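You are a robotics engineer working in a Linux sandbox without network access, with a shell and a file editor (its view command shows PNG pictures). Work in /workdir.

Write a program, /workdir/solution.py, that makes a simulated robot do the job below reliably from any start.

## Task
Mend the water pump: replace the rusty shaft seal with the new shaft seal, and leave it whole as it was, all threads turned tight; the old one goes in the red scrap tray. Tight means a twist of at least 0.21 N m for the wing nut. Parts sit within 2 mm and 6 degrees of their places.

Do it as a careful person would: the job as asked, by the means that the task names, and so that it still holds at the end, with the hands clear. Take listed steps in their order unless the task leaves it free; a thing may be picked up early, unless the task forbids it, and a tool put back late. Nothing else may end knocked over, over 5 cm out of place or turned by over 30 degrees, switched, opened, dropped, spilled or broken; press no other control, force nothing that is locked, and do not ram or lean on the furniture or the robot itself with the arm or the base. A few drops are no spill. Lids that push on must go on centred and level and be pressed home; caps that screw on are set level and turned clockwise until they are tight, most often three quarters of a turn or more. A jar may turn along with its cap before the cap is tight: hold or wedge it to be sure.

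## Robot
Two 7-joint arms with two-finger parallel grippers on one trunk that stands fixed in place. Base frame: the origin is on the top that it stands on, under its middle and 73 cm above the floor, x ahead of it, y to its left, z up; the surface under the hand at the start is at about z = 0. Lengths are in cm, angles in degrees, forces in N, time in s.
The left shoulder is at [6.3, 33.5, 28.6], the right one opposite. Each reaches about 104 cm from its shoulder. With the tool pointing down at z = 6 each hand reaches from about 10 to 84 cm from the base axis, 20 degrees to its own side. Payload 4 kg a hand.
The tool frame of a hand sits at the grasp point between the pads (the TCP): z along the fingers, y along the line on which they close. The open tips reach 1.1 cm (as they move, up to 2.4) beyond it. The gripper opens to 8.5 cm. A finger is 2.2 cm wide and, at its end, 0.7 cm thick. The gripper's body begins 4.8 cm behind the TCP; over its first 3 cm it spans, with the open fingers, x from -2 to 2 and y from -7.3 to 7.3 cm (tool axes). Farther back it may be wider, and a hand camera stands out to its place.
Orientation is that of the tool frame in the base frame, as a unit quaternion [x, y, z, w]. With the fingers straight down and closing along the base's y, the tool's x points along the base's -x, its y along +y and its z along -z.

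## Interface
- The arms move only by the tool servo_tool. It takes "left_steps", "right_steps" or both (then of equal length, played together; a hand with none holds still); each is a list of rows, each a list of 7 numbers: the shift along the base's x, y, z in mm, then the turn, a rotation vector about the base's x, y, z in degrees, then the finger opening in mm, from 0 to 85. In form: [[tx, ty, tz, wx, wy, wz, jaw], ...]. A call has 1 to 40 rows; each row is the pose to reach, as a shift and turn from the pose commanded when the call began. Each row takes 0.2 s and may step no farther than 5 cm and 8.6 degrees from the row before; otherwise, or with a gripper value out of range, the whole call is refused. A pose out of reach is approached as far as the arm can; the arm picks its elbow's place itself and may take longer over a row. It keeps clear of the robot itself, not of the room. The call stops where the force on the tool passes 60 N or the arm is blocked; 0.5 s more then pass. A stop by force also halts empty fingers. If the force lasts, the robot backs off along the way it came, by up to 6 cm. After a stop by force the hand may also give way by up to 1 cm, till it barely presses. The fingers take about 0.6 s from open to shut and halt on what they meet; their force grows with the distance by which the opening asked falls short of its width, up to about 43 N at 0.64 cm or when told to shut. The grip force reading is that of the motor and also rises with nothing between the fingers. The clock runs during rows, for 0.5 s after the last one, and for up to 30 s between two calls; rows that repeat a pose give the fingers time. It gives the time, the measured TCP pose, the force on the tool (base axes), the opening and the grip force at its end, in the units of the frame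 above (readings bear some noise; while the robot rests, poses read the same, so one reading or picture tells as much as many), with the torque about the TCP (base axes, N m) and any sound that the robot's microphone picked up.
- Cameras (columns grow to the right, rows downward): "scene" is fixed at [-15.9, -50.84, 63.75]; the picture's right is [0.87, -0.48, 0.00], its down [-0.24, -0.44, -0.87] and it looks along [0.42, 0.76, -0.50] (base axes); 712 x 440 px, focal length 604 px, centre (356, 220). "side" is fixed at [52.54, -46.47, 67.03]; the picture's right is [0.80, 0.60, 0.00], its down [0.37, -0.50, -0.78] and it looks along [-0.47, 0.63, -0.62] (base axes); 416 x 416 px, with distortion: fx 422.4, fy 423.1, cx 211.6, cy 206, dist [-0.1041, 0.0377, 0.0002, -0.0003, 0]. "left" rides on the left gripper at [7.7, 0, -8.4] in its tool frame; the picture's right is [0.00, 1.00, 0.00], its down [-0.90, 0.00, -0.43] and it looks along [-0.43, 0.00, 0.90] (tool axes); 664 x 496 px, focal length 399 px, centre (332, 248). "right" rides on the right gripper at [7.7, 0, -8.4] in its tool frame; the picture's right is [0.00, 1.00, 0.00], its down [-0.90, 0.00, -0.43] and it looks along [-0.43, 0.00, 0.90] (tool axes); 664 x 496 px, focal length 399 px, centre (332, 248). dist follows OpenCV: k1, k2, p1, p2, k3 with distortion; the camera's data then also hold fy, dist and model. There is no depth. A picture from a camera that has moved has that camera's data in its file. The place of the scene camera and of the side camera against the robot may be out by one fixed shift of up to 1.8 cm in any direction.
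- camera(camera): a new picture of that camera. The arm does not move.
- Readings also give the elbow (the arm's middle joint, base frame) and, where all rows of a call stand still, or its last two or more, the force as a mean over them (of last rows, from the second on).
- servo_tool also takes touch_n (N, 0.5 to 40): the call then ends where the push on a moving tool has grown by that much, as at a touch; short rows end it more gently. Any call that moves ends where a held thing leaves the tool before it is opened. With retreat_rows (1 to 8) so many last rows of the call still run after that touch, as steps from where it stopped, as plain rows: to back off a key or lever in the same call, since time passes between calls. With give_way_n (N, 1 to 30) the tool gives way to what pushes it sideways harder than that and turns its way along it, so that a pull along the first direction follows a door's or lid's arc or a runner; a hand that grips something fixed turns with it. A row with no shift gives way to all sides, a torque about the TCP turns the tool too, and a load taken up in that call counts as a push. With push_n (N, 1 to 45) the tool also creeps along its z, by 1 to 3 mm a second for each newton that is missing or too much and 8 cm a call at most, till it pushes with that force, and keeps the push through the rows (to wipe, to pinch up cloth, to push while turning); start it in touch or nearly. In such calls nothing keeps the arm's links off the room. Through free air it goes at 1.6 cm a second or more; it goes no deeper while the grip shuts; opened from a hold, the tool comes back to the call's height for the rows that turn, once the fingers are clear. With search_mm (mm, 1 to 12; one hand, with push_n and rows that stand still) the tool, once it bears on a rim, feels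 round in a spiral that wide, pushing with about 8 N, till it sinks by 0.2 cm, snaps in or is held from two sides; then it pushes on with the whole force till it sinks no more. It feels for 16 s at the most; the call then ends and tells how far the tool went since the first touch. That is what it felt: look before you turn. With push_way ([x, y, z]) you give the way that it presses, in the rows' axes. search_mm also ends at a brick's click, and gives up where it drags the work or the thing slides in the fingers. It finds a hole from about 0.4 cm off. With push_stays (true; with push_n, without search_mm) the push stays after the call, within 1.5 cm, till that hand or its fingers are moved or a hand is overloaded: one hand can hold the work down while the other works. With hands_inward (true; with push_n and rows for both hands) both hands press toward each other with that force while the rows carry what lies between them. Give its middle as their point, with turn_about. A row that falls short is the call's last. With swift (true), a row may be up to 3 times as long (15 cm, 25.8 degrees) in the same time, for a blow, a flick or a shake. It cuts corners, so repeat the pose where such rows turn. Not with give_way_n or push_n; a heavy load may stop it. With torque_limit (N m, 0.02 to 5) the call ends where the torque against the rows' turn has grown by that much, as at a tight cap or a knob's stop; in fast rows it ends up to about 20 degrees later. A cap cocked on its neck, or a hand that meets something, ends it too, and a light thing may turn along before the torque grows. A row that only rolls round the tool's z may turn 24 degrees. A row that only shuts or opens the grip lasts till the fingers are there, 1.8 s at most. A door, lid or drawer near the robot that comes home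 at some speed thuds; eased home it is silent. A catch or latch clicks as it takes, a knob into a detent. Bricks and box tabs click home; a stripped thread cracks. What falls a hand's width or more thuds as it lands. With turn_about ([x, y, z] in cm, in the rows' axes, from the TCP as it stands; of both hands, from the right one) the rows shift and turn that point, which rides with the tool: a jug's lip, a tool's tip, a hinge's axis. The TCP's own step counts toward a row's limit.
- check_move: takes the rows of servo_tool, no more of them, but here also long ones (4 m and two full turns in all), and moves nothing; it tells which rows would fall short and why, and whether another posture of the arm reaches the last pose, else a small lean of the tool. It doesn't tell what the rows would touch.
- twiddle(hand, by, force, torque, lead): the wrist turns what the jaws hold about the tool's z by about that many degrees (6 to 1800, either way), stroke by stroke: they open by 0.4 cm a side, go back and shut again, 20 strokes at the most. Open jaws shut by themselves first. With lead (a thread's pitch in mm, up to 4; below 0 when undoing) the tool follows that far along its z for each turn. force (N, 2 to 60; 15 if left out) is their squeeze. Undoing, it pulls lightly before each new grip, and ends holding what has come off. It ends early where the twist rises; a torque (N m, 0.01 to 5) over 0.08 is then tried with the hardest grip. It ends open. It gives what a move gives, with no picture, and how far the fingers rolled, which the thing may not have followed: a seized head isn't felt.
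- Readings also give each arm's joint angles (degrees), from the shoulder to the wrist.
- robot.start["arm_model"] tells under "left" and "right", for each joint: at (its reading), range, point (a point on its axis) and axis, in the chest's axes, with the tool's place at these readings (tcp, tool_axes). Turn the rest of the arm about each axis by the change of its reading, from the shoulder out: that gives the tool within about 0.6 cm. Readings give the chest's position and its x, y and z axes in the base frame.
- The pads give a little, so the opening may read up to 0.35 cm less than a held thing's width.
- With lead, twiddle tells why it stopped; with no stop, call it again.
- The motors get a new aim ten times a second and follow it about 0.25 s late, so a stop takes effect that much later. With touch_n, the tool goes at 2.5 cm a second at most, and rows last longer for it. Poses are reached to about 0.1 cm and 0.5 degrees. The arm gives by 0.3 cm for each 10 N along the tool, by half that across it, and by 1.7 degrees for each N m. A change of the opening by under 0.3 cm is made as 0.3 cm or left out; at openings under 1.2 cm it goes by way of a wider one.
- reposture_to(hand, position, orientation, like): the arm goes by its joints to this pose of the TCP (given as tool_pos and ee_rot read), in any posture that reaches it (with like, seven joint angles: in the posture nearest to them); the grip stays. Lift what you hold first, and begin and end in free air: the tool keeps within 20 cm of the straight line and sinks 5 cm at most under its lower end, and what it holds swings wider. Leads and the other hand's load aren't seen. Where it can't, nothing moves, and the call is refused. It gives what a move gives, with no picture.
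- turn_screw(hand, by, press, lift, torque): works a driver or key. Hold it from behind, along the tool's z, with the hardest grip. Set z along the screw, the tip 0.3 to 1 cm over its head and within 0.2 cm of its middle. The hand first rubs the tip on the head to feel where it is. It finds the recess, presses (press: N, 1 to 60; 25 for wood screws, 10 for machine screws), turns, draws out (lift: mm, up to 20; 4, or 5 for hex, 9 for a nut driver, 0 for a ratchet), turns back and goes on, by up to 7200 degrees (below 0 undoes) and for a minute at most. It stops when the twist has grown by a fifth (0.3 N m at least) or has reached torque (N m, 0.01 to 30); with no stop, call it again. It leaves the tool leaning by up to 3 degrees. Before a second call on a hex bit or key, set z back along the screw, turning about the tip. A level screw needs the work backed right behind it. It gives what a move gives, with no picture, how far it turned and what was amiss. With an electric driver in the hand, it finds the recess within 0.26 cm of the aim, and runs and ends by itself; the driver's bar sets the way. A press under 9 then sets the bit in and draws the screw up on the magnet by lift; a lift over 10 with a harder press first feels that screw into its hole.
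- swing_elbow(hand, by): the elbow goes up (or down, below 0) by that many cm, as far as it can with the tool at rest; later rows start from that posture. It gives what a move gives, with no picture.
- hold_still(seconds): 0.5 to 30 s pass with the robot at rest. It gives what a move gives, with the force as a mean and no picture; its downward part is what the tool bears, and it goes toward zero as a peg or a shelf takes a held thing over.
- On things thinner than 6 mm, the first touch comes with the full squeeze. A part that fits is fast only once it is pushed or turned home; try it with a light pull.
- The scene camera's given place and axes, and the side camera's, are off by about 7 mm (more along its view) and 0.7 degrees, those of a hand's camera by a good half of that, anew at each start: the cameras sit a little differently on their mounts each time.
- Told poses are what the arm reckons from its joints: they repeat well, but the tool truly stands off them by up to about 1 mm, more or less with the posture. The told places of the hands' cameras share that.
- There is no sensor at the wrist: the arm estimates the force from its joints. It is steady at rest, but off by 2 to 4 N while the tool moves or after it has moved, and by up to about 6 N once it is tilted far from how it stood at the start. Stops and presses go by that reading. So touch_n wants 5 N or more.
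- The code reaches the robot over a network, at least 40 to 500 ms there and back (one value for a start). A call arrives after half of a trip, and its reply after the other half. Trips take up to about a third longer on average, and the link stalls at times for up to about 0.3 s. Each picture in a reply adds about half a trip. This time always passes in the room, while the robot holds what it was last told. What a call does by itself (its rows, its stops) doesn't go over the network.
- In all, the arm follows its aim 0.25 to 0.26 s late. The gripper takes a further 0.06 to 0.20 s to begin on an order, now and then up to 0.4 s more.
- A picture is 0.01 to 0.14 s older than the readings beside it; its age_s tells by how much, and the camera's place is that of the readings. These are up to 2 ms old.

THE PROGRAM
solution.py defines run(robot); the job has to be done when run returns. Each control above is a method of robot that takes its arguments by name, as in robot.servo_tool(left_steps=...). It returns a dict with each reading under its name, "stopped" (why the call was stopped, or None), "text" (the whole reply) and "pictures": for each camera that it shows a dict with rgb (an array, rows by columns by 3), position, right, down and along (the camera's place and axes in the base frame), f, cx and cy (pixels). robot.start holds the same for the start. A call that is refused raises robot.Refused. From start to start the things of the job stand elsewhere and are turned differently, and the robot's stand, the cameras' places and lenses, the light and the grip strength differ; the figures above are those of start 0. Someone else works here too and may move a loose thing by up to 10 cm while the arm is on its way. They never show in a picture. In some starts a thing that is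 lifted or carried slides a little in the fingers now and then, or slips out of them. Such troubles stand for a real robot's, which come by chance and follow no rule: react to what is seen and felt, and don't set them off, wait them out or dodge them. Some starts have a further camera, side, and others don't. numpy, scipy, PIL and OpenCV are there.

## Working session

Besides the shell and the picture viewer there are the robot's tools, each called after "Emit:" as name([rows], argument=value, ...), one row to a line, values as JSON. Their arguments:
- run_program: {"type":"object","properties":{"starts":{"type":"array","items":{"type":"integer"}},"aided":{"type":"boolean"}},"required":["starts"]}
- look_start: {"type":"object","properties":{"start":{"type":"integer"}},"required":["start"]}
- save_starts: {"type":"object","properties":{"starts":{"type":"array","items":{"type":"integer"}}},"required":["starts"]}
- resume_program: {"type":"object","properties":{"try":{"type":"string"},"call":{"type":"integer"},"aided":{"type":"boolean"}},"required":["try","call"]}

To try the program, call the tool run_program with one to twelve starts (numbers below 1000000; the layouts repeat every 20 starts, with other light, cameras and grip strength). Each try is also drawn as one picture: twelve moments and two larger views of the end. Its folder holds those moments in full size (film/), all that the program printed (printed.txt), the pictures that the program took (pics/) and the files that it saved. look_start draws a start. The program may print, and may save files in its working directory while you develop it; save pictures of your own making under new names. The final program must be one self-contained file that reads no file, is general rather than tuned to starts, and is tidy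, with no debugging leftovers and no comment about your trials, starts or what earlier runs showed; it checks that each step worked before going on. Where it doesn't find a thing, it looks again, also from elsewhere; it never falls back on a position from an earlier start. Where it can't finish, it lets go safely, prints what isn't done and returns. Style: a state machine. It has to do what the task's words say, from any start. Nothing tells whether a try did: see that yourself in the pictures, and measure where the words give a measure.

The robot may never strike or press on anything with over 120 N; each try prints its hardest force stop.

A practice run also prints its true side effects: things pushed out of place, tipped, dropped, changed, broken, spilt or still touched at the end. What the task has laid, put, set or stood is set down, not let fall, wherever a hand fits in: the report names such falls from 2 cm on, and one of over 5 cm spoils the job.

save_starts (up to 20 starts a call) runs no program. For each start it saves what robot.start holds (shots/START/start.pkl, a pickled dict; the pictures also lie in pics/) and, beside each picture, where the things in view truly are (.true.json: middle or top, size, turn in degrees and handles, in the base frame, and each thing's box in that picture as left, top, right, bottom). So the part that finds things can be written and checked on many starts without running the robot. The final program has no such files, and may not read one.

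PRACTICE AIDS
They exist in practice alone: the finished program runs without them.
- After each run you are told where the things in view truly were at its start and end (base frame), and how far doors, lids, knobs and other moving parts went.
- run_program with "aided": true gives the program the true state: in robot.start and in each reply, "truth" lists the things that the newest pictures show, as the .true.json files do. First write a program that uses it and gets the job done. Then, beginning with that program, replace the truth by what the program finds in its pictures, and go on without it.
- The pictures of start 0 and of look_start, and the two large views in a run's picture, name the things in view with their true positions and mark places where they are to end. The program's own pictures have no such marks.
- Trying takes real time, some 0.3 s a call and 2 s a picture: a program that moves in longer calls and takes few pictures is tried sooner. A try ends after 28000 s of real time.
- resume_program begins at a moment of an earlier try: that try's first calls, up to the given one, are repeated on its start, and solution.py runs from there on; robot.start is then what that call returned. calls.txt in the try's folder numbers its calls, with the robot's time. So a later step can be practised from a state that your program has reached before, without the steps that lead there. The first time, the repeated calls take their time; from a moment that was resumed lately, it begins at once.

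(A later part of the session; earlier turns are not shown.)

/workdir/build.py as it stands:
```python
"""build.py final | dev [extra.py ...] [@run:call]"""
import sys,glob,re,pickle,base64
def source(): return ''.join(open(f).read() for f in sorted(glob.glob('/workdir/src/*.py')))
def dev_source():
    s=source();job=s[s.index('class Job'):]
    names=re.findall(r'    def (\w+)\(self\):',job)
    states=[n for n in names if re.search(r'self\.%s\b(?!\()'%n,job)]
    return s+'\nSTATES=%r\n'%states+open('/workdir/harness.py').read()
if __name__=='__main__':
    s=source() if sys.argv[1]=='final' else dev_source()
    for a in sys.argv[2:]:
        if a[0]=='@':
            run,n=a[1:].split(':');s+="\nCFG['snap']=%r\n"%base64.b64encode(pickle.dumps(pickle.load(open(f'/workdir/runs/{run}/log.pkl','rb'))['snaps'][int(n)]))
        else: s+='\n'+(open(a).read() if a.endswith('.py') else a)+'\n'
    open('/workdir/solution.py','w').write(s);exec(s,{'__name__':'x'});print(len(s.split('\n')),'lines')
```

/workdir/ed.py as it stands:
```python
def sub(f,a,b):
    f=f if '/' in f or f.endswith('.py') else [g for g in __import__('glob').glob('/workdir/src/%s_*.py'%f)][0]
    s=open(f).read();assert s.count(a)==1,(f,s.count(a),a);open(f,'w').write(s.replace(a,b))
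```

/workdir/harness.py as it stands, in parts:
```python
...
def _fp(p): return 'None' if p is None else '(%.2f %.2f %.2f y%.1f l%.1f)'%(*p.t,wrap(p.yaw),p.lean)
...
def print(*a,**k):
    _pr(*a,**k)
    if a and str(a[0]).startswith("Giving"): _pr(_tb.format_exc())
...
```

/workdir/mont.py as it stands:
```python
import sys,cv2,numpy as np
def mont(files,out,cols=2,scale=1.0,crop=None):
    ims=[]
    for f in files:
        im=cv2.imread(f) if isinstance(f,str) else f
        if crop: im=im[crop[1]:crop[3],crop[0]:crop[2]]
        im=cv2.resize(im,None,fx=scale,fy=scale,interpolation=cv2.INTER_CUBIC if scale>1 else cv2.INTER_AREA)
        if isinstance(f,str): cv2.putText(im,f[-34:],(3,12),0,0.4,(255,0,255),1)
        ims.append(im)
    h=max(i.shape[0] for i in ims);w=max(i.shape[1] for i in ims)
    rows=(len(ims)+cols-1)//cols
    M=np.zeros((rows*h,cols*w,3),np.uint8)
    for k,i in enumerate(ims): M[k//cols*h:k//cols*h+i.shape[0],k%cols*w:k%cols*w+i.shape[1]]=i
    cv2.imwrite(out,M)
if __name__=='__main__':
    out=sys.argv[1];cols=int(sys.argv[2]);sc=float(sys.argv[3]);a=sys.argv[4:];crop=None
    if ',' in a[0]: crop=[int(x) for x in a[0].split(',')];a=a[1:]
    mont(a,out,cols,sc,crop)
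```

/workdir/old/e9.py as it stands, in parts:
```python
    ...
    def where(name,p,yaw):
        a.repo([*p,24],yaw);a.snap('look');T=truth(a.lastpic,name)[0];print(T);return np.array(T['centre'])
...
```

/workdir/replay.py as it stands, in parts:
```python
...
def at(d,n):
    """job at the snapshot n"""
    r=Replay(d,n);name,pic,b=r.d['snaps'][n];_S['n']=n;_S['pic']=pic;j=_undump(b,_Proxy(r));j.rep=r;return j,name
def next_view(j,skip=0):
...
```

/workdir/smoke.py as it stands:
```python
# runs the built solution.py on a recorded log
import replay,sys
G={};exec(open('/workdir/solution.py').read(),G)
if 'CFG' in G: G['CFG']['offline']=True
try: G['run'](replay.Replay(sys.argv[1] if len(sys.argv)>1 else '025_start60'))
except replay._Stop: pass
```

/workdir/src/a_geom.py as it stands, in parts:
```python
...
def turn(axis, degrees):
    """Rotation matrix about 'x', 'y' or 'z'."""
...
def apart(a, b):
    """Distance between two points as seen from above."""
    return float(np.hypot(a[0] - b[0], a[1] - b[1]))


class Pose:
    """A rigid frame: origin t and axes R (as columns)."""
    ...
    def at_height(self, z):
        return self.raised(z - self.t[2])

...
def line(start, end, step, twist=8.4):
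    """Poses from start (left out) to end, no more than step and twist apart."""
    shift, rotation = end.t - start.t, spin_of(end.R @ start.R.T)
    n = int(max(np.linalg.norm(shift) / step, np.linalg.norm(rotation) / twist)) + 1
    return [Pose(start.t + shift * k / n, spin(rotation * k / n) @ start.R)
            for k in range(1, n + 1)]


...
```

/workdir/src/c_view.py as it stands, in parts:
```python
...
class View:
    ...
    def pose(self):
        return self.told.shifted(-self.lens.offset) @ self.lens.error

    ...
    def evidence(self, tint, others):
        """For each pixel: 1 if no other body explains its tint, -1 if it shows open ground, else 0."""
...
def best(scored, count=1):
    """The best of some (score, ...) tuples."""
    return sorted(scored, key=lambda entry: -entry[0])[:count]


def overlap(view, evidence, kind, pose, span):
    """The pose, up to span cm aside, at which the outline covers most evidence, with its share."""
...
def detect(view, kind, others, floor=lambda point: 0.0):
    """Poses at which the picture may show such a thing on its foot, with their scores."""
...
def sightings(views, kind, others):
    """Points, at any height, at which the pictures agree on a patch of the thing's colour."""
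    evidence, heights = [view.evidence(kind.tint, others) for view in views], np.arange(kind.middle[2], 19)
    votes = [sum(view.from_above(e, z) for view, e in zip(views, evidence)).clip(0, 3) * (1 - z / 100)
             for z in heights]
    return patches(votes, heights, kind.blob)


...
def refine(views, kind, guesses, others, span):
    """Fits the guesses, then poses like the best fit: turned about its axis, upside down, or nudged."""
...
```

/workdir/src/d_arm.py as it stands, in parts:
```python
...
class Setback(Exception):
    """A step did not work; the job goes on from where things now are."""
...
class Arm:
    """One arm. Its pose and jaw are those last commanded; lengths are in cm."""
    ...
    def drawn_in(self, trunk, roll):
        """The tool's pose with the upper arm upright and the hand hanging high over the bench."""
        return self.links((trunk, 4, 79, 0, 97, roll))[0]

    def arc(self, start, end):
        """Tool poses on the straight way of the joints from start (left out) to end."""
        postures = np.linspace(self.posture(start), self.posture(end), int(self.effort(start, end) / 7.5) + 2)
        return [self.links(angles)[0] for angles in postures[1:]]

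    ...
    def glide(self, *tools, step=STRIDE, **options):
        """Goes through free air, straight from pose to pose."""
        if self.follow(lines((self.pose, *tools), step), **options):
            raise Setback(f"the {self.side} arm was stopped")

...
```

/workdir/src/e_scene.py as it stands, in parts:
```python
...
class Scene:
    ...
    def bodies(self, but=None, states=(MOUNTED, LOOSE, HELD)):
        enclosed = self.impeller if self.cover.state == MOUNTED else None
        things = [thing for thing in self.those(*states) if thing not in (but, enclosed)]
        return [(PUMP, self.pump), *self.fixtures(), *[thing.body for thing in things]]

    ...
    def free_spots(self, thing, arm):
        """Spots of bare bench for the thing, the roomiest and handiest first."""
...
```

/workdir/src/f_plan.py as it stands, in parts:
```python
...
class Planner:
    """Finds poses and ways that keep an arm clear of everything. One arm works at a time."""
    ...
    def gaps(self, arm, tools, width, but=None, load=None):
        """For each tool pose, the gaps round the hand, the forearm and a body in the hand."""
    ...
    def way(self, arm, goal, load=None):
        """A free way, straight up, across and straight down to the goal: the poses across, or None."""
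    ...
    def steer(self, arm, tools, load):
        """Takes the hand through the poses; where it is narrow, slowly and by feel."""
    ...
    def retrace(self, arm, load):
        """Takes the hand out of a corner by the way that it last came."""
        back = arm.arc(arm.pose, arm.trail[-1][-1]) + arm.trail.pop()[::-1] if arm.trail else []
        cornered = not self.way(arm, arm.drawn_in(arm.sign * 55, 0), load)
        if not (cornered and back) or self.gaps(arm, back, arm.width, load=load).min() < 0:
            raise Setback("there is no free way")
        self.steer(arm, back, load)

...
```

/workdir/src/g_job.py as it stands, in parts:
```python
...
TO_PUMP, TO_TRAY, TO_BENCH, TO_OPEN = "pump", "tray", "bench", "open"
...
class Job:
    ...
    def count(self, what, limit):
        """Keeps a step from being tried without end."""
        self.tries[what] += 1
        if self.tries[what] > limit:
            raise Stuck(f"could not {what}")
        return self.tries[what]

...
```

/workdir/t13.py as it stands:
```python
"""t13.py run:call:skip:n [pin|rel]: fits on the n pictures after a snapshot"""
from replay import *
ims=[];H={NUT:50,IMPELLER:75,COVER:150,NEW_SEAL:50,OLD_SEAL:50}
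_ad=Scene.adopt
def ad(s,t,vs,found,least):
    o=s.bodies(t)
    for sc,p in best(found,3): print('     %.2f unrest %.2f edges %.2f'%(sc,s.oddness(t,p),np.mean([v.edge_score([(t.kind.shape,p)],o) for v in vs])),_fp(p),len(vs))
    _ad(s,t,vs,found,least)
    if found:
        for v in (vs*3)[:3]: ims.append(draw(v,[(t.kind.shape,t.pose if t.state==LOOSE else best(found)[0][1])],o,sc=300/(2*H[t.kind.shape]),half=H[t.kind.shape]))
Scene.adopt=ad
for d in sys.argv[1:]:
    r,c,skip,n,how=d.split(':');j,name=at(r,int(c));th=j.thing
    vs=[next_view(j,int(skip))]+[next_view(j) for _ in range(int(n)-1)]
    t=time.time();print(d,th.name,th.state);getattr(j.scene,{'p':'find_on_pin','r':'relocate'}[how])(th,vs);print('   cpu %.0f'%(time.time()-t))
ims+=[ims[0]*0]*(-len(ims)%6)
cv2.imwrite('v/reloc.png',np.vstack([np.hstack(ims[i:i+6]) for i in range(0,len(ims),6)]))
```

```bash
cd /workdir && cat > t30.py <<'EOF'
from replay import *
r,c,skip,n=sys.argv[1].split(':');j,name=at(r,int(c));th=j.thing;o=j.scene.bodies(th);k=th.kind
vs=[next_view(j,int(skip))]+[next_view(j) for _ in range(int(n)-1)]
pts=sightings(vs,k,o);print(pts)
ev=[v.evidence(k.tint,o) for v in vs]
cv2.imwrite('v/ev.png',np.hstack([(e+1)*127 for e in ev]).astype(np.uint8))
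for yaw in range(0,360,20):
    R=turn('z',yaw);p=Pose(pts[0]-k.middle,R)
    print(yaw,[round(overlap(v,e,k,p,0.8+0.4*k.blob)[0],2) for v,e in zip(vs,ev)])
for v in vs: print([(round(s,2),_fp(p)) for s,p in detect(v,k,o)])
EOF
python3 t30.py 028_start13:268:0:3
```

```text
[array([35. ,  0.5,  3. ])]
0 [np.float64(0.08), np.float64(0.12), np.float64(0.09)]
20 [np.float64(0.17), np.float64(0.24), np.float64(0.16)]
40 [np.float64(0.18), np.float64(0.25), np.float64(0.19)]
60 [np.float64(0.1), np.float64(0.16), np.float64(0.1)]
80 [np.float64(0.09), np.float64(0.16), np.float64(0.08)]
100 [np.float64(0.1), np.float64(0.18), np.float64(0.1)]
120 [np.float64(0.17), np.float64(0.23), np.float64(0.15)]
140 [np.float64(0.16), np.float64(0.18), np.float64(0.13)]
160 [np.float64(0.13), np.float64(0.15), np.float64(0.1)]
180 [np.float64(0.12), np.float64(0.15), np.float64(0.11)]
200 [np.float64(0.17), np.float64(0.21), np.float64(0.14)]
220 [np.float64(0.16), np.float64(0.2), np.float64(0.13)]
240 [np.float64(0.11), np.float64(0.16), np.float64(0.11)]
260 [np.float64(0.11), np.float64(0.16), np.float64(0.1)]
280 [np.float64(0.14), np.float64(0.18), np.float64(0.13)]
300 [np.float64(0.21), np.float64(0.25), np.float64(0.18)]
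320 [np.float64(0.13), np.float64(0.14), np.float64(0.12)]
340 [np.float64(0.08), np.float64(0.11), np.float64(0.08)]
[(np.float64(0.68), '(35.12 0.48 0.00 y-59.6 l0.0)')]
[(np.float64(0.67), '(35.11 0.47 0.00 y37.3 l0.1)')]
[(np.float64(0.66), '(35.11 0.49 0.00 y37.4 l0.0)')]
```

View /workdir/v/ev.png

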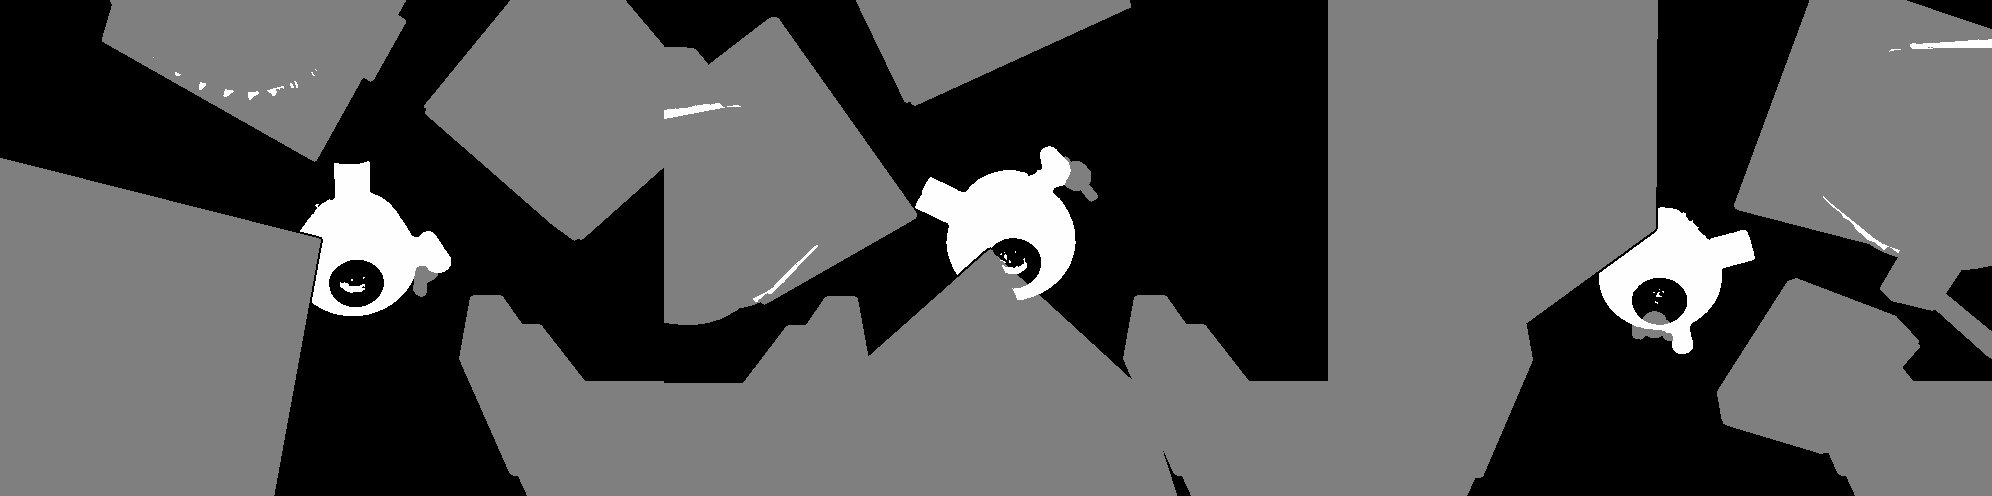

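```bash
cd /workdir && cp -r src old/src_028 && cat > /tmp/e1.py <<'EOF'
from ed import sub
sub('e','+ 0.04 * (pose.lean > 150)','+ 0.12 * (pose.lean > 150)')
sub('c','''    return refine(views, kind, [pose for share, pose in best(guesses, 20) if share > 0.08], others, 0.3)''',
'''    standing, tipped = guesses[:3], best(guesses[3:], 19)
    return refine(views, kind, [pose for share, pose in standing + tipped if share > 0.08], others, 0.3)''')
sub('f','''        """Takes the hand out of a corner by the way that it last came."""
        back = arm.arc(arm.pose, arm.trail[-1][-1]) + arm.trail.pop()[::-1] if arm.trail else []
        cornered = not self.way(arm, arm.drawn_in(arm.sign * 55, 0), load)
        if not (cornered and back) or self.gaps(arm, back, arm.width, load=load).min() < 0:
            raise Setback("there is no free way")
        self.steer(arm, back, load)
''','''        """Takes the hand out of a corner by the way that it last came; tells whether it did."""
        if not arm.trail or self.way(arm, arm.drawn_in(arm.sign * 55, 0), load):
            return False
        across = arm.trail.pop()
        top = arm.pose.at_height(max(arm.pose.t[2], across[-1].t[2]))
        back = line(arm.pose, top, 2) + arm.arc(top, across[-1]) + across[::-1]
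        if self.gaps(arm, back, arm.width, load=load).min() < -0.2:
            return False
        self.steer(arm, back, load)
        return True
''')
sub('f','''            self.retrace(arm, load)
        self.steer(arm, across''','''            if not self.retrace(arm, load):
                raise Setback("there is no free way")
        self.steer(arm, across''')
sub('g','''        self.target = TO_OPEN if self.target == TO_BENCH else TO_BENCH
        return self.carry''','''        if not self.planner.retrace(arm, load):
            self.target = TO_OPEN if self.target == TO_BENCH else TO_BENCH
        return self.carry''')
sub('g','''            spots = scene.free_spots(thing, self.main_arm)
        return placings''','''            spots = [spot for spot in scene.free_spots(thing, self.main_arm)
                     if self.target != TO_OPEN or apart(spot, thing.middle) > 8]
        return placings''')
EOF
PYTHONPATH=. python3 /tmp/e1.py; grep -n 'def apart' -A4 src/a_geom.py;  grep -n 'def line' -A12 src/a_geom.py; python3 t13.py 028_start13:268:0:3:r 028_start4:368:0:3:p; for a in 028_start11:406 028_start26:529; do python3 replay.py $a | tail -5 | cut -c1-200; done
```

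```text
54:def apart(a, b):
55-    """Distance between two points as seen from above."""
56-    return float(np.hypot(a[0] - b[0], a[1] - b[1]))
57-
58-
193:def line(start, end, step, twist=8.4):
194-    """Poses from start (left out) to end, no more than step and twist apart."""
195-    shift, rotation = end.t - start.t, spin_of(end.R @ start.R.T)
196-    n = int(max(np.linalg.norm(shift) / step, np.linalg.norm(rotation) / twist)) + 1
197-    return [Pose(start.t + shift * k / n, spin(rotation * k / n) @ start.R)
198-            for k in range(1, n + 1)]
199-
200-
201:def lines(poses, step, twist=8.4):
202-    """The same through several poses."""
203-    return [pose for start, end in zip(poses, poses[1:]) for pose in line(start, end, step, twist)]
204-
205-
028_start13:268:0:3:r cover fallen
     0.66 unrest 0.03 edges 0.65 (35.12 0.49 0.02 y37.5 l0.2) 3
     0.65 unrest 0.02 edges 0.60 (35.12 0.50 0.01 y-60.1 l0.3) 3
     0.59 unrest 0.20 edges 0.66 (35.11 0.50 0.02 y-112.9 l0.3) 3
   pic44 relocate cover loose (35.11 0.48 0.01 y37.5 l0.1) s0.67 err [-0.04 -0.05  0.01] ty32 tl0
   cpu 40
028_start4:368:0:3:p impeller fallen
     0.79 unrest 0.12 edges 0.64 (23.91 -7.00 12.39 y-156.6 l179.2) 3
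     0.79 unrest 0.12 edges 0.64 (23.90 -7.00 12.39 y151.6 l179.1) 3
     0.78 unrest 0.12 edges 0.63 (23.90 -7.00 12.39 y-175.4 l179.1) 3
   pic60 relocate impeller loose (23.97 -7.02 12.20 y4.5 l0.5) s0.72 err [-0.02 -0.01 -0.05] ty3 tl0
   cpu 19
[give_up] #409 t1137 cpu88 left cover open (6.61 -23.72 12.60 y-121.1 l164.9) w5.97
give_up: there is no free way
[let_go] #409 t1137 cpu89 left cover open (6.61 -23.72 12.60 y-121.1 l164.9) w5.97
   >> #410 servo_tool left hand out of reach, approached as far as the arm can: row 10 (row 10: the arm would meet the other arm; short by 0.3 cm and 0.0 degrees)
replay ends at 410 servo_tool
recover: the left arm fell short
[recover] #534 t1426 cpu8 left first wing nut bench (39.16 8.79 23.42 y17.5 l135.1) w5.55
recover: the left arm fell short
[recover] #535 t1430 cpu8 left first wing nut bench (39.14 8.84 29.98 y17.5 l135.1) w5.55
replay ends at 535 servo_tool
```

```bash
cd /workdir && cat > /tmp/e2.py <<'EOF'
from ed import sub
sub('g','''            arm.glide(arm.pose.at_height(above.t[2] + 1.4), step=0.8)
            return self.carry''','''            arm.glide(arm.pose.at_height(above.t[2] + 1.4), step=0.8)
            if self.count(f"fit the {thing.name}", 15) % 3 == 0:
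                self.target, self.sure_hold = TO_BENCH, False
            return self.carry''')
sub('g','"""Slips the thing over its shaft or studs and presses it home."""','"""Slips the thing over its shaft or studs and presses it home. What won\'t go on is taken up afresh."""')
EOF
PYTHONPATH=. python3 /tmp/e2.py; cat > t31.py <<'EOF'
from replay import *
def st(p,arm,tools,load):
    print('   steer',len(tools),_fp(tools[-1]),'gap %.2f'%p.gaps(arm,tools,arm.width,load=load).min());arm.pose=tools[-1]
Planner.steer=st;Arm.raise_elbow=lambda a:None
for d in sys.argv[1:]:
    j,name=at(d.split(':')[0],int(d.split(':')[1]));s=getattr(j,name)
    for _ in range(6):
        s=s()
        if s.__name__!=name: print('->',s.__name__);break
EOF
python3 t31.py 028_start11:406 028_start26:529; cat mk.sh; cat ml.py | head -40
```

```text
[carry] #406 t0 cpu1 left cover pump (6.57 -23.71 8.90 y-121.3 l165.0) w3.40
[carry] #406 t0 cpu2 left cover bench (6.57 -23.71 8.90 y-121.3 l165.0) w3.40
[carry] #406 t0 cpu8 left cover open (6.57 -23.71 8.90 y-121.3 l165.0) w3.40
   steer 38 (29.07 -11.95 21.30 y55.0 l179.7) gap -0.16
[carry] #406 t0 cpu13 left cover open (29.07 -11.95 21.30 y55.0 l179.7) w3.40
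   steer 11 (8.59 -16.11 23.70 y15.0 l165.1) gap 2.53
   steer 1 (8.59 -16.11 11.70 y15.0 l165.1) gap 3.40
-> check_spot
[carry] #529 t0 cpu14 left first wing nut bench (39.18 8.81 4.73 y17.8 l135.0) w3.04
   steer 51 (38.10 18.84 16.16 y-75.0 l165.0) gap -0.04
[carry] #529 t0 cpu18 left first wing nut bench (38.10 18.84 16.16 y-75.0 l165.0) w3.04
   steer 37 (27.05 -31.08 38.09 y36.3 l150.2) gap 3.20
   steer 1 (27.05 -31.08 8.09 y36.3 l150.2) gap 3.40
-> check_spot
python3 mock.py 0 1 2 3 4 5 6 7 8 9 > /tmp/m1 2>&1 & python3 mock.py 10 11 12 13 14 15 16 17 18 19 > /tmp/m2 2>&1; wait; cat /tmp/m1 /tmp/m2 | tr '\n' '~' | sed 's/The [a-z]* wing nut took a twist of 0.50 N m.~//g; s/The pump is mended.~/OK/g' | tr '~' '\n' | sed 's/array//g; s/fir>b.*rus>t/rus>t/; s/imp>p.* t\([0-9]* cpu\)/ t\1/' | cut -c1-200
"""ml.py a:b [wide]: random layouts, kinematic test"""
from mock import *
import io,contextlib
def fresh(seed,wide):
    g=np.random.default_rng(seed);j=make(0);sc=j.scene
    sc.place_pump(upright(g.choice([14,19,24,29,34,39] if wide else [19,24,29]),g.choice([13,8,3,-2,-7,-12,-17,-22,-27] if wide else [-2,-7,-12,-17])))
    p=sc.pump.t;sc.leaflet=upright(p[0]+g.uniform(10,21),p[1]+g.uniform(-13,13),0,g.uniform(-18,18))
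    sc.new_seal.state=MISSING
    for th,gap in ((sc.tray,2),(sc.new_seal,.3)):
        while 1:
            a=g.uniform(0,6.28);d=(g.uniform(-15,11),g.uniform(17,31)) if th is sc.tray else g.uniform(9.5,20)*np.array([np.cos(a),np.sin(a)])
            th.pose=upright(*(p[:2]+d),0,g.uniform(0,360))
            if d[0]<11 and th.pose.t[0]>3 and distance_to(sc.bodies(th),th.pose(th.kind.shape.points),9).min()>gap and distance_to(sc.fixtures(),th.pose(th.kind.shape.points),9).min()>1.0 and distance_to(sc.fixtures()[:3],th.pose(th.kind.shape.points),9).min()>4.5: break
        th.state=LOOSE
    for a in j.arms: a.lens.calibrated=False
    j.arm=j.main_arm=j.planner.handiest_arm();j.arm.lens.calibrated=True
    return j
if __name__=='__main__':
    a,b=map(int,sys.argv[1].split(':'))
    for s in range(a,b):
        j=fresh(s,len(sys.argv)>2);sc=j.scene;t=time.time();p=sc.pump.t
        info='%d %s %s seal%s leaf%s'%(s,j.arm.side[0],p[:2],(sc.new_seal.pose.t-p)[:2].round(),(sc.leaflet.t-p)[:2].round())
        f=io.StringIO()
        with contextlib.redirect_stdout(f): j.run()
        o=[l for l in f.getvalue().split('\n') if l and 'twist' not in l and 'Not done' not in l]
        print(info,'OK' if o==['The pump is mended.'] else str(o[:2]+o[2:][-1:]),len(j.trace),'cpu%.0f'%(time.time()-t),flush=True)
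```

```bash
cd /workdir && cat > /tmp/e3.py <<'EOF'
from ed import sub
sub('f','''        if self.gaps(arm, back, arm.width, load=load).min() < -0.2:
            return False
        self.steer(arm, back, load)
        return True
''','''        gaps = self.gaps(arm, back, arm.width, load=load).min(1)
        room = np.where(np.minimum.accumulate(gaps) > -0.2, gaps.clip(0, 2.3), 0)
        if room.any():
            self.steer(arm, back[:len(back) - room[::-1].argmax()], load)
        return room.any()
''')
sub('f','"""Takes the hand out of a corner by the way that it last came; tells whether it did."""','"""Takes the hand out of a corner, back along its last way to a roomy place; tells whether it did."""')
EOF
PYTHONPATH=. python3 /tmp/e3.py; python3 t31.py 028_start11:406 028_start26:529; sh mk.sh; cat t27.py
```

```text
[carry] #406 t0 cpu0 left cover pump (6.57 -23.71 8.90 y-121.3 l165.0) w3.40
   steer 15 (17.66 -19.71 15.64 y166.8 l171.5) gap 0.06
[carry] #406 t0 cpu2 left cover pump (17.66 -19.71 15.64 y166.8 l171.5) w3.40
   steer 31 (28.72 -11.68 24.70 y-45.0 l165.1) gap 2.16
-> line_up
[carry] #529 t0 cpu2 left first wing nut bench (39.18 8.81 4.73 y17.8 l135.0) w3.04
   steer 51 (38.10 18.84 16.16 y-75.0 l165.0) gap -0.04
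[carry] #529 t0 cpu6 left first wing nut bench (38.10 18.84 16.16 y-75.0 l165.0) w3.04
   steer 37 (27.05 -31.08 38.09 y36.3 l150.2) gap 3.20
   steer 1 (27.05 -31.08 8.09 y36.3 l150.2) gap 3.40
-> check_spot
0 [24. -7.] [28.1  5.7] [([ 14., 209.]), ([ 20., 215.])] OK    rus>t(l 24,16 y110 t5) new>p(l 24,-7 y92 t0)  t820 cpu7
1 [24. -7.] [31.9  9.5] [([ 14., 209.]), ([ 20., 215.])] OK    rus>t(l 14,12 y90 t5) new>p(l 24,-7 y92 t0)  t814 cpu6
2 [ 29. -12.] [12.9 -2.7] [([ 17., 212.]), ([ 22., 217.])] OK    rus>t(l 33,19 y-43 t0) new>p(l 29,-12 y58 t0)  t809 cpu4
3 [29. -2.] [ 23.5 -17.7] [([ 22., 217.]), ([ 30., 225.])] OK    rus>t(l 24,18 y118 t5) new>p(l 29,-2 y120 t0)  t811 cpu6
4 [24. -7.] [30.5  4. ] [([ 14., 209.]), ([ 20., 215.])] OK    rus>t(l 15,10 y90 t5) new>p(l 24,-7 y-125 t0)  t819 cpu6
5 [ 24. -12.] [29.1 -1.1] [([ 12., 207.]), ([ 17., 212.])] OK    rus>t(l 18,17 y110 t10) new>p(l 24,-12 y-118 t0)  t822 cpu7
6 [ 19. -17.] [ 14.9 -25.6] [([  5., 200.]), ([  9., 204.])] OK    rus>t(l 17,3 y75 t0) new>b(l 40,10 y-118 t0) new>p(l 19,-17 y-118 t0)  t889 cpu14
7 [ 19. -17.] [  4.  -16.1] [([  5., 200.]), ([  9., 204.])] OK    rus>t(l 13,11 y98 t5) new>p(l 19,-17 y68 t0)  t817 cpu6
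8 [24. -7.] [27.   6.3] [([ 14., 209.]), ([ 20., 215.])] OK    rus>t(l 11,14 y110 t10) new>p(l 24,-7 y100 t0)  t821 cpu9
9 [ 29. -12.] [16.  10.6] [([ 17., 212.]), ([ 22., 217.])] OK    rus>t(l 34,9 y118 t0) new>p(l 29,-12 y122 t5)  t808 cpu5
10 [29. -7.] [33.6  7.5] [([ 19., 214.]), ([ 26., 221.])] OK    rus>t(l 14,10 y162 t5) new>p(l 29,-7 y-130 t0)  t809 cpu6
11 [ 29. -12.] [ 27.2 -27. ] [([ 17., 212.]), ([ 22., 217.])] OK    rus>t(l 17,12 y170 t5) new>p(l 29,-12 y120 t0)  t820 cpu6
12 [ 24. -17.] [ 33.1 -28.4] [([ 10., 205.]), ([ 14., 209.])] OK    rus>t(l 24,4 y118 t0) new>p(l 24,-17 y112 t0)  t817 cpu4
13 [ 24. -12.] [ 25.2 -25.6] [([ 12., 207.]), ([ 17., 212.])] OK    rus>t(l 21,7 y98 t0) new>p(l 24,-12 y60 t0)  t818 cpu4
14 [24. -7.] [31.7  8. ] [([ 14., 209.]), ([ 20., 215.])] OK    rus>t(l 35,22 y-42 t0) new>p(l 24,-7 y-122 t0)  t805 cpu4
15 [ 29. -17.] [ 29.5 -29.5] [([ 15., 210.]), ([ 20., 215.])] OK    rus>t(l 23,9 y118 t0) new>p(l 29,-17 y60 t0)  t828 cpu4
16 [ 29. -12.] [37.9 -6.4] [([ 17., 212.]), ([ 22., 217.])] OK    rus>t(l 30,10 y118 t0) new>p(l 29,-12 y128 t0)  t807 cpu4
17 [ 29. -12.] [ 14.3 -14.8] [([ 17., 212.]), ([ 22., 217.])] OK    rus>t(l 30,12 y118 t0) new>p(l 29,-12 y60 t0)  t823 cpu6
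18 [ 29. -17.] [18.2 -6.4] [([ 15., 210.]), ([ 20., 215.])] OK    rus>t(l 30,12 y-78 t0) new>p(l 29,-17 y-90 t0)  t802 cpu5
19 [ 19. -12.] [  6.  -16.3] [([  7., 202.]), ([ 10., 205.])] OK    rus>t(l 30,12 y-57 t0) new>p(l 19,-12 y55 t0)  t821 cpu5
"""re-runs every logged search of the runs with the present source, till it finds or departs from the log"""
from replay import *
import io,contextlib,re
for d in sorted(sum((glob.glob(f'runs/{a}') for a in sys.argv[1:]),[])):
    d=d[5:];txt=open(f'runs/{d}/printed.txt').read()
    for n in re.findall(r'^\[search\] #(\d+)',txt,re.M):
        j,name=at(d,int(n));j.survey=j.choose;f=io.StringIO();k=[0]
        def stop(s,j):
            k[0]+=s=='scan';return s in('plan','recover','undo','give_up') or k[0]>4 or j.thing.state==LOOSE
        CFG['stop']=stop
        with contextlib.redirect_stdout(f):
            try: j.run()
            except _Stop: pass
        o=[l for l in f.getvalue().split('\n') if ' relocate ' in l and 'loose' in l]
        if not o: print(d,n,j.thing.name,'NONE',k[0],flush=True);continue
        a=[float(x) for x in re.findall(r'-?\d+\.?\d*',o[0].split('(')[1])]
        bad=len(a)>10 and (max(map(abs,a[6:9]))>.5 or abs(a[10]-a[4])>10 and abs(180-a[10]-a[4])>10*('seal' in j.thing.name))
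        print(d,n,o[0].strip() if bad else 'ok',flush=True)
```

```bash
cd /workdir; (python3 t27.py '028_*' > /tmp/t27a 2>&1 &) ; (python3 t27.py '027_*' > /tmp/t27b 2>&1 &) ; python3 build.py final && head -40 solution.py && wc solution.py && awk 'length>120' solution.py; grep -n -i 'start [0-9]\|trial\|debug\|run 0\|truth\|open(' solution.py; python3 smoke.py 026_start62 | tail -5
```

```text
1864 lines
"""Mends the water pump: nuts, cover and impeller off, seals changed, all put back and tightened.

The hand cameras find each thing by fitting a model of its shape to their pictures.
A state machine (Job) takes each next step from what is then on the pump.
Lengths are in cm, angles in degrees and forces in N, all in the base frame unless said otherwise.
"""

from collections import Counter
from itertools import groupby, islice, product

import cv2
import numpy as np
from scipy.optimize import minimize
from scipy.spatial.transform import Rotation


# ------------------------------------------------------------------ geometry

UP = np.array([0.0, 0.0, 1.0])


def turn(axis, degrees):
    """Rotation matrix about 'x', 'y' or 'z'."""
    c, s = np.cos(np.radians(degrees)), np.sin(np.radians(degrees))
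    i = "xyz".index(axis)
    j, k = (i + 1) % 3, (i + 2) % 3
    m = np.eye(3)
    m[j, j], m[j, k], m[k, j], m[k, k] = c, -s, s, c
    return m


def spin(vector):
    """Rotation matrix of a rotation vector in degrees."""
    return Rotation.from_rotvec(vector, degrees=True).as_matrix()


def spin_of(matrix):
    """Rotation vector, in degrees, of a rotation matrix."""
    return Rotation.from_matrix(matrix).as_rotvec(degrees=True)

 1863 10722 89764 solution.py
The first wing nut took a twist of 0.39 N m.
The second wing nut took a twist of 0.39 N m.
The pump is mended.
```

Emit:
run_program(starts=[200,201,202,203,204,205,206,207,208,209,210,211])

```text
start 200: the program ran to its end; ended at 982 s after 458 calls; force stops 0; side effects: none; picture: runs/029_start200/film.png
truly, at the start (base frame, cm): new shaft seal middle [28.1, 5.7, 0.8], turned -69.0 degrees; brass impeller middle [24.0, -7.0, 13.2], turned -90.0 degrees; pump cover middle [22.8, -7.0, 13.4], turned -90.0 degrees; wing nut middle [24.0, -1.4, 15.0], turned -90.0 degrees; wing nut middle [24.0, -12.6, 15.0], turned -90.0 degrees; red scrap tray top [23.8, 16.3, 0.4], turned 98.0 degrees; leaflet middle [42.8, 6.3, 13.3], turned -91.0 degrees; red scrap tray middle [23.8, 16.3, 1.5], turned 98.0 degrees
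truly, at the end (base frame, cm): new shaft seal middle [24.0, -7.0, 11.5], turned -85.0 degrees; brass impeller middle [24.0, -7.0, 13.2], turned -90.0 degrees; pump cover middle [22.8, -7.0, 13.4], turned -90.0 degrees; wing nut middle [24.0, -1.4, 15.0], turned 71.0 degrees; wing nut middle [24.0, -12.6, 15.0], turned 65.0 degrees; rusty shaft seal middle [23.8, 16.2, 1.2], turned -70.0 degrees; red scrap tray top [23.8, 16.3, 0.4], turned 98.0 degrees; leaflet middle [42.8, 6.3, 13.3], turned -91.0 degrees; red scrap tray middle [23.8, 16.3, 1.5], turned 98.0 degrees
The first wing nut took a twist of 0.47 N m.
The second wing nut took a twist of 0.41 N m.
The pump is mended.

start 201: the program ran to its end; ended at 1110 s after 488 calls; force stops 0; side effects: none; picture: runs/029_start201/film.png
truly, at the start (base frame, cm): new shaft seal middle [31.9, 9.5, 0.8], turned 110.0 degrees; brass impeller middle [24.0, -7.0, 13.2], turned -90.0 degrees; pump cover middle [22.8, -7.0, 13.4], turned -90.0 degrees; wing nut middle [24.0, -1.4, 15.0], turned -90.0 degrees; wing nut middle [24.0, -12.6, 15.0], turned -90.0 degrees; red scrap tray top [14.5, 11.7, 0.4], turned -68.0 degrees; leaflet middle [51.2, -13.9, 13.3], turned -84.0 degrees; red scrap tray middle [14.5, 11.7, 1.5], turned -68.0 degrees
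truly, at the end (base frame, cm): new shaft seal middle [24.0, -7.0, 11.5], turned 128.0 degrees; brass impeller middle [24.0, -7.0, 13.2], turned -90.0 degrees; pump cover middle [22.8, -7.0, 13.4], turned -90.0 degrees; wing nut middle [24.0, -1.4, 15.0], turned -107.0 degrees; wing nut middle [24.0, -12.6, 15.0], turned -111.0 degrees; rusty shaft seal middle [14.5, 11.7, 1.2], turned 150.0 degrees; red scrap tray top [14.5, 11.7, 0.4], turned -68.0 degrees; red scrap tray middle [14.5, 11.7, 1.5], turned -68.0 degrees; leaflet middle [51.2, -13.9, 13.3], turned -84.0 degrees
carry: the left hand has lost what it held
The first wing nut took a twist of 0.36 N m.
The second wing nut took a twist of 0.33 N m.
The pump is mended.

start 202: the program ran to its end; ended at 1092 s after 511 calls; force stops 0; side effects: none; picture: runs/029_start202/film.png
truly, at the start (base frame, cm): new shaft seal middle [12.9, -2.7, 0.8], turned 51.0 degrees; brass impeller middle [29.0, -12.0, 13.2], turned -90.0 degrees; pump cover middle [27.8, -12.0, 13.4], turned -90.0 degrees; wing nut middle [29.0, -6.4, 15.0], turned -90.0 degrees; wing nut middle [29.0, -17.6, 15.0], turned -90.0 degrees; red scrap tray top [32.6, 18.6, 0.4], turned -82.0 degrees; leaflet middle [54.3, -14.1, 13.3], turned -88.0 degrees; red scrap tray middle [32.6, 18.6, 1.5], turned -82.0 degrees
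truly, at the end (base frame, cm): new shaft seal middle [29.0, -12.0, 11.5], turned 75.0 degrees; brass impeller middle [29.0, -12.0, 13.2], turned -91.0 degrees; pump cover middle [27.8, -12.0, 13.4], turned -90.0 degrees; wing nut middle [29.0, -6.4, 15.0], turned 81.0 degrees; wing nut middle [29.0, -17.6, 15.0], turned 72.0 degrees; rusty shaft seal middle [32.6, 18.5, 1.2], turned -50.0 degrees; red scrap tray top [32.6, 18.6, 0.4], turned -82.0 degrees; leaflet middle [54.3, -14.1, 13.3], turned -88.0 degrees; red scrap tray middle [32.6, 18.6, 1.5], turned -82.0 degrees
carry: the left arm did not get there
The first wing nut took a twist of 0.36 N m.
The second wing nut took a twist of 0.36 N m.
The pump is mended.

start 203: the program ran to its end; ended at 1086 s after 467 calls; force stops 0; side effects: none; picture: runs/029_start203/film.png
truly, at the start (base frame, cm): new shaft seal middle [23.5, -17.7, 0.8], turned 120.0 degrees; brass impeller middle [29.0, -2.0, 13.2], turned -90.0 degrees; pump cover middle [27.8, -2.0, 13.4], turned -90.0 degrees; wing nut middle [29.0, 3.6, 15.0], turned -90.0 degrees; wing nut middle [29.0, -7.6, 15.0], turned -90.0 degrees; red scrap tray top [23.9, 20.6, 0.4], turned -81.0 degrees; leaflet middle [56.3, -1.5, 13.3], turned -78.0 degrees; red scrap tray middle [23.9, 20.6, 1.5], turned -81.0 degrees
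truly, at the end (base frame, cm): new shaft seal middle [29.0, -2.0, 11.5], turned 145.0 degrees; brass impeller middle [29.0, -2.0, 13.2], turned -90.0 degrees; pump cover middle [27.8, -2.0, 13.4], turned -90.0 degrees; wing nut middle [29.0, 3.6, 15.0], turned 87.0 degrees; wing nut middle [29.0, -7.6, 15.0], turned 75.0 degrees; rusty shaft seal middle [24.3, 18.0, 1.2], turned -70.0 degrees; red scrap tray top [23.9, 20.6, 0.4], turned -81.0 degrees; red scrap tray middle [23.9, 20.6, 1.5], turned -81.0 degrees; leaflet middle [56.3, -1.5, 13.3], turned -78.0 degrees
The first wing nut took a twist of 0.39 N m.
The second wing nut took a twist of 0.43 N m.
The pump is mended.

start 204: the program ran to its end; ended at 1036 s after 457 calls; force stops 0; side effects: none; picture: runs/029_start204/film.png
truly, at the start (base frame, cm): new shaft seal middle [30.5, 4.0, 0.8], turned 51.0 degrees; brass impeller middle [24.0, -7.0, 13.2], turned -90.0 degrees; pump cover middle [22.8, -7.0, 13.4], turned -90.0 degrees; wing nut middle [24.0, -1.4, 15.0], turned -90.0 degrees; wing nut middle [24.0, -12.6, 15.0], turned -90.0 degrees; red scrap tray top [15.0, 10.2, 0.4], turned -150.0 degrees; leaflet middle [49.4, -10.1, 13.3], turned -83.0 degrees; red scrap tray middle [15.0, 10.2, 1.5], turned -150.0 degrees
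truly, at the end (base frame, cm): new shaft seal middle [24.0, -7.0, 11.5], turned 42.0 degrees; brass impeller middle [24.0, -7.0, 13.2], turned -90.0 degrees; pump cover middle [22.8, -7.0, 13.4], turned -90.0 degrees; wing nut middle [24.0, -1.4, 15.0], turned -101.0 degrees; wing nut middle [24.0, -12.6, 15.0], turned -108.0 degrees; rusty shaft seal middle [15.0, 10.2, 1.2], turned -116.0 degrees; red scrap tray top [15.0, 10.2, 0.4], turned -150.0 degrees; red scrap tray middle [15.0, 10.2, 1.5], turned -150.0 degrees; leaflet middle [49.4, -10.1, 13.3], turned -83.0 degrees
The first wing nut took a twist of 0.35 N m.
The second wing nut took a twist of 0.42 N m.
The pump is mended.

start 205: the program ran to its end; ended at 1050 s after 455 calls; force stops 0; side effects: none; picture: runs/029_start205/film.png
truly, at the start (base frame, cm): new shaft seal middle [29.1, -1.1, 0.8], turned 105.0 degrees; brass impeller middle [24.0, -12.0, 13.2], turned -90.0 degrees; pump cover middle [22.8, -12.0, 13.4], turned -90.0 degrees; wing nut middle [24.0, -6.4, 15.0], turned -90.0 degrees; wing nut middle [24.0, -17.6, 15.0], turned -90.0 degrees; red scrap tray top [18.0, 16.9, 0.4], turned -92.0 degrees; leaflet middle [49.3, -1.2, 13.3], turned -81.0 degrees
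truly, at the end (base frame, cm): new shaft seal middle [24.0, -12.0, 11.5], turned 86.0 degrees; brass impeller middle [24.0, -12.0, 13.2], turned -90.0 degrees; pump cover middle [22.8, -12.0, 13.4], turned -90.0 degrees; wing nut middle [24.0, -6.4, 15.0], turned -105.0 degrees; wing nut middle [24.0, -17.6, 15.0], turned 70.0 degrees; rusty shaft seal middle [17.8, 14.4, 1.2], turned 170.0 degrees; red scrap tray top [18.0, 16.9, 0.4], turned -92.0 degrees; leaflet middle [49.3, -1.2, 13.3], turned -81.0 degrees; red scrap tray middle [18.0, 16.9, 1.5], turned -92.0 degrees
The first wing nut took a twist of 0.28 N m.
The second wing nut took a twist of 0.42 N m.
The pump is mended.

start 206: the program ran to its end; ended at 1445 s after 592 calls; force stops 0; side effects: none; picture: runs/029_start206/film.png
truly, at the start (base frame, cm): new shaft seal middle [14.9, -25.6, 0.8], turned 119.0 degrees; pump cover middle [17.8, -17.0, 13.4], turned -90.0 degrees; wing nut middle [19.0, -11.4, 15.0], turned -90.0 degrees; wing nut middle [19.0, -22.6, 15.0], turned -90.0 degrees; red scrap tray top [16.7, 3.0, 0.4], turned 17.0 degrees; leaflet middle [42.1, -19.8, 13.3], turned -72.0 degrees
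truly, at the end (base frame, cm): new shaft seal middle [19.0, -17.0, 11.5], turned -2.0 degrees; brass impeller middle [19.0, -17.0, 13.2], turned -90.0 degrees; pump cover middle [17.9, -17.0, 13.4], turned -90.0 degrees; wing nut middle [19.0, -11.4, 15.0], turned -117.0 degrees; wing nut middle [19.0, -22.6, 15.0], turned -114.0 degrees; rusty shaft seal middle [16.6, 3.3, 1.2], turned -91.0 degrees; red scrap tray top [16.6, 3.3, 0.4], turned 16.0 degrees; leaflet middle [42.1, -19.8, 13.3], turned -72.0 degrees; red scrap tray middle [16.6, 3.3, 1.5], turned 16.0 degrees
carry: the left hand has lost what it held
carry: the left hand has lost what it held
The first wing nut took a twist of 0.38 N m.
The second wing nut took a twist of 0.57 N m.
The pump is mended.

start 207: the program ran to its end; ended at 1035 s after 455 calls; force stops 0; side effects: none; picture: runs/029_start207/film.png
truly, at the start (base frame, cm): new shaft seal middle [4.0, -16.1, 0.8], turned 170.0 degrees; pump cover middle [17.8, -17.0, 13.4], turned -90.0 degrees; wing nut middle [19.0, -11.4, 15.0], turned -90.0 degrees; wing nut middle [19.0, -22.6, 15.0], turned -90.0 degrees; red scrap tray top [14.3, 13.0, 0.4], turned -112.0 degrees; leaflet middle [45.6, -19.4, 13.3], turned -78.0 degrees
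truly, at the end (base frame, cm): brass impeller middle [19.0, -17.0, 13.2], turned -90.0 degrees; pump cover middle [17.8, -17.0, 13.4], turned -90.0 degrees; wing nut middle [19.0, -11.4, 15.0], turned 68.0 degrees; wing nut middle [19.0, -22.6, 15.0], turned 64.0 degrees; rusty shaft seal middle [13.4, 10.3, 1.2], turned -90.0 degrees; red scrap tray top [14.3, 13.0, 0.4], turned -112.0 degrees; leaflet middle [45.6, -19.4, 13.3], turned -78.0 degrees; red scrap tray middle [14.3, 13.0, 1.5], turned -112.0 degrees
The first wing nut took a twist of 0.34 N m.
The second wing nut took a twist of 0.32 N m.
The pump is mended.

start 208: the program ran to its end; ended at 1036 s after 458 calls; force stops 0; side effects: none; picture: runs/029_start208/film.png
truly, at the start (base frame, cm): new shaft seal middle [27.0, 6.3, 0.8], turned -72.0 degrees; brass impeller middle [24.0, -7.0, 13.2], turned -90.0 degrees; pump cover middle [22.8, -7.0, 13.4], turned -90.0 degrees; wing nut middle [24.0, -1.4, 15.0], turned -90.0 degrees; wing nut middle [24.0, -12.6, 15.0], turned -90.0 degrees; red scrap tray top [12.5, 16.3, 0.4], turned 63.0 degrees; leaflet middle [44.9, 5.1, 13.3], turned -84.0 degrees; red scrap tray middle [12.5, 16.3, 1.5], turned 63.0 degrees
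truly, at the end (base frame, cm): new shaft seal middle [24.0, -7.0, 11.5], turned -89.0 degrees; brass impeller middle [24.0, -7.0, 13.2], turned -91.0 degrees; pump cover middle [22.8, -7.0, 13.4], turned -90.0 degrees; wing nut middle [24.0, -1.4, 15.0], turned 75.0 degrees; wing nut middle [24.0, -12.6, 15.0], turned 70.0 degrees; rusty shaft seal middle [11.7, 14.0, 1.2], turned -70.0 degrees; red scrap tray top [12.5, 16.3, 0.4], turned 63.0 degrees; leaflet middle [44.9, 5.1, 13.3], turned -84.0 degrees; red scrap tray middle [12.5, 16.3, 1.5], turned 63.0 degrees
The first wing nut took a twist of 0.35 N m.
The second wing nut took a twist of 0.32 N m.
The pump is mended.

start 209: the program ran to its end; ended at 1087 s after 462 calls; force stops 0; side effects: none; picture: runs/029_start209/film.png
truly, at the start (base frame, cm): new shaft seal middle [16.0, 10.6, 0.8], turned -54.0 degrees; brass impeller middle [29.0, -12.0, 13.2], turned -90.0 degrees; pump cover middle [27.8, -12.0, 13.4], turned -90.0 degrees; wing nut middle [29.0, -6.4, 15.0], turned -90.0 degrees; wing nut middle [29.0, -17.6, 15.0], turned -90.0 degrees; red scrap tray top [33.5, 8.7, 0.4], turned -54.0 degrees; red scrap tray middle [33.5, 8.7, 1.5], turned -54.0 degrees; leaflet middle [53.6, -13.0, 13.3], turned -89.0 degrees
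truly, at the end (base frame, cm): new shaft seal middle [29.0, -12.0, 11.5], turned -60.0 degrees; brass impeller middle [29.0, -12.0, 13.2], turned -90.0 degrees; pump cover middle [27.8, -12.0, 13.4], turned -90.0 degrees; wing nut middle [29.0, -6.4, 15.0], turned -105.0 degrees; wing nut middle [29.0, -17.6, 15.0], turned -107.0 degrees; rusty shaft seal middle [33.4, 8.6, 1.2], turned -70.0 degrees; red scrap tray top [33.4, 8.7, 0.4], turned -54.0 degrees; leaflet middle [53.6, -13.0, 13.3], turned -89.0 degrees; red scrap tray middle [33.4, 8.7, 1.5], turned -54.0 degrees
The first wing nut took a twist of 0.43 N m.
The second wing nut took a twist of 0.40 N m.
The pump is mended.

start 210: the program ran to its end; ended at 1072 s after 492 calls; force stops 0; side effects: none; picture: runs/029_start210/film.png
truly, at the start (base frame, cm): new shaft seal middle [33.6, 7.5, 0.8], turned 98.0 degrees; brass impeller middle [29.0, -7.0, 13.2], turned -90.0 degrees; pump cover middle [27.8, -7.0, 13.4], turned -90.0 degrees; wing nut middle [29.0, -1.4, 15.0], turned -90.0 degrees; wing nut middle [29.0, -12.6, 15.0], turned -90.0 degrees; red scrap tray top [14.0, 12.6, 0.4], turned 93.0 degrees; leaflet middle [51.9, 7.0, 13.3], turned -85.0 degrees
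truly, at the end (base frame, cm): new shaft seal middle [29.0, -7.0, 11.5], turned 128.0 degrees; brass impeller middle [29.0, -7.0, 13.2], turned -90.0 degrees; pump cover middle [27.8, -7.0, 13.4], turned -90.0 degrees; wing nut middle [29.0, -1.4, 15.0], turned 88.0 degrees; wing nut middle [29.0, -12.6, 15.0], turned 76.0 degrees; rusty shaft seal middle [14.2, 10.1, 1.2], turned 170.0 degrees; red scrap tray top [14.0, 12.6, 0.4], turned 93.0 degrees; leaflet middle [51.9, 7.0, 13.3], turned -85.0 degrees; red scrap tray middle [14.0, 12.6, 1.5], turned 93.0 degrees
carry: the left hand has lost what it held
The first wing nut took a twist of 0.35 N m.
The second wing nut took a twist of -0.00 N m.
The second wing nut took a twist of 0.33 N m.
The pump is mended.

start 211: the program ran to its end; ended at 1026 s after 453 calls; force stops 0; side effects: none; picture: runs/029_start211/film.png
truly, at the start (base frame, cm): new shaft seal middle [27.2, -27.0, 0.8], turned 45.0 degrees; brass impeller middle [29.0, -12.0, 13.2], turned -90.0 degrees; pump cover middle [27.8, -12.0, 13.4], turned -90.0 degrees; wing nut middle [29.0, -6.4, 15.0], turned -90.0 degrees; wing nut middle [29.0, -17.6, 15.0], turned -90.0 degrees; red scrap tray top [16.6, 11.6, 0.4], turned -82.0 degrees; leaflet middle [56.8, -12.7, 13.3], turned -100.0 degrees
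truly, at the end (base frame, cm): new shaft seal middle [29.0, -12.0, 11.5], turned 43.0 degrees; brass impeller middle [29.0, -12.0, 13.2], turned -90.0 degrees; pump cover middle [27.8, -12.0, 13.4], turned -90.0 degrees; wing nut middle [29.0, -6.4, 15.0], turned -100.0 degrees; wing nut middle [29.0, -17.6, 15.0], turned -109.0 degrees; rusty shaft seal middle [16.7, 11.6, 1.2], turned 170.0 degrees; red scrap tray top [16.6, 11.6, 0.4], turned -82.0 degrees; leaflet middle [56.8, -12.7, 13.3], turned -100.0 degrees; red scrap tray middle [16.6, 11.6, 1.5], turned -82.0 degrees
The first wing nut took a twist of 0.38 N m.
The second wing nut took a twist of 0.36 N m.
The pump is mended.
```

```bash
cd /workdir; cp solution.py old/final_029.py; cp -r src old/src_029; grep -vc ' ok$' /tmp/t27a /tmp/t27b; grep -c ' ok$' /tmp/t27a /tmp/t27b;  grep -v ' ok$' /tmp/t27a /tmp/t27b | cut -c1-200; ls runs/029_start202; sed -n 1,5p runs/029_start202/calls.txt | cut -c1-300; grep -n -i 'stop\|short\|block' runs/029_start202/calls.txt | cut -c1-200 | head -30
```

```text
/tmp/t27a:5
/tmp/t27b:8
/tmp/t27a:69
/tmp/t27b:33
/tmp/t27a:028_start13 268 pic44 relocate cover loose (35.11 0.48 0.01 y-61.4 l0.1) s0.66 err [0.34 1.73 0.01] ty32 tl0
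/tmp/t27a:028_start13 368 cover NONE 1
/tmp/t27a:028_start16 222 rusty seal NONE 5
/tmp/t27a:028_start16 285 rusty seal NONE 5
/tmp/t27a:028_start30 443 pic90 relocate impeller loose (29.00 -6.90 11.84 y-142.7 l145.8) s0.75 err [-0.43 -0.21 -2.14] ty1 tl0
/tmp/t27b:027_start10 229 new seal NONE 3
/tmp/t27b:027_start14 194 rusty seal NONE 3
/tmp/t27b:027_start14 368 rusty seal NONE 3
/tmp/t27b:027_start14 566 rusty seal NONE 5
/tmp/t27b:027_start15 72 first wing nut NONE 3
/tmp/t27b:027_start17 178 rusty seal NONE 5
/tmp/t27b:027_start17 415 rusty seal NONE 5
/tmp/t27b:027_start19 160 cover NONE 3
calls.txt
film
film.png
pics
printed.txt
solution.py
1 1.7 s reposture_to
2 6.4 s reposture_to
3 6.4 s camera
4 6.6 s camera
5 21.2 s reposture_to
```

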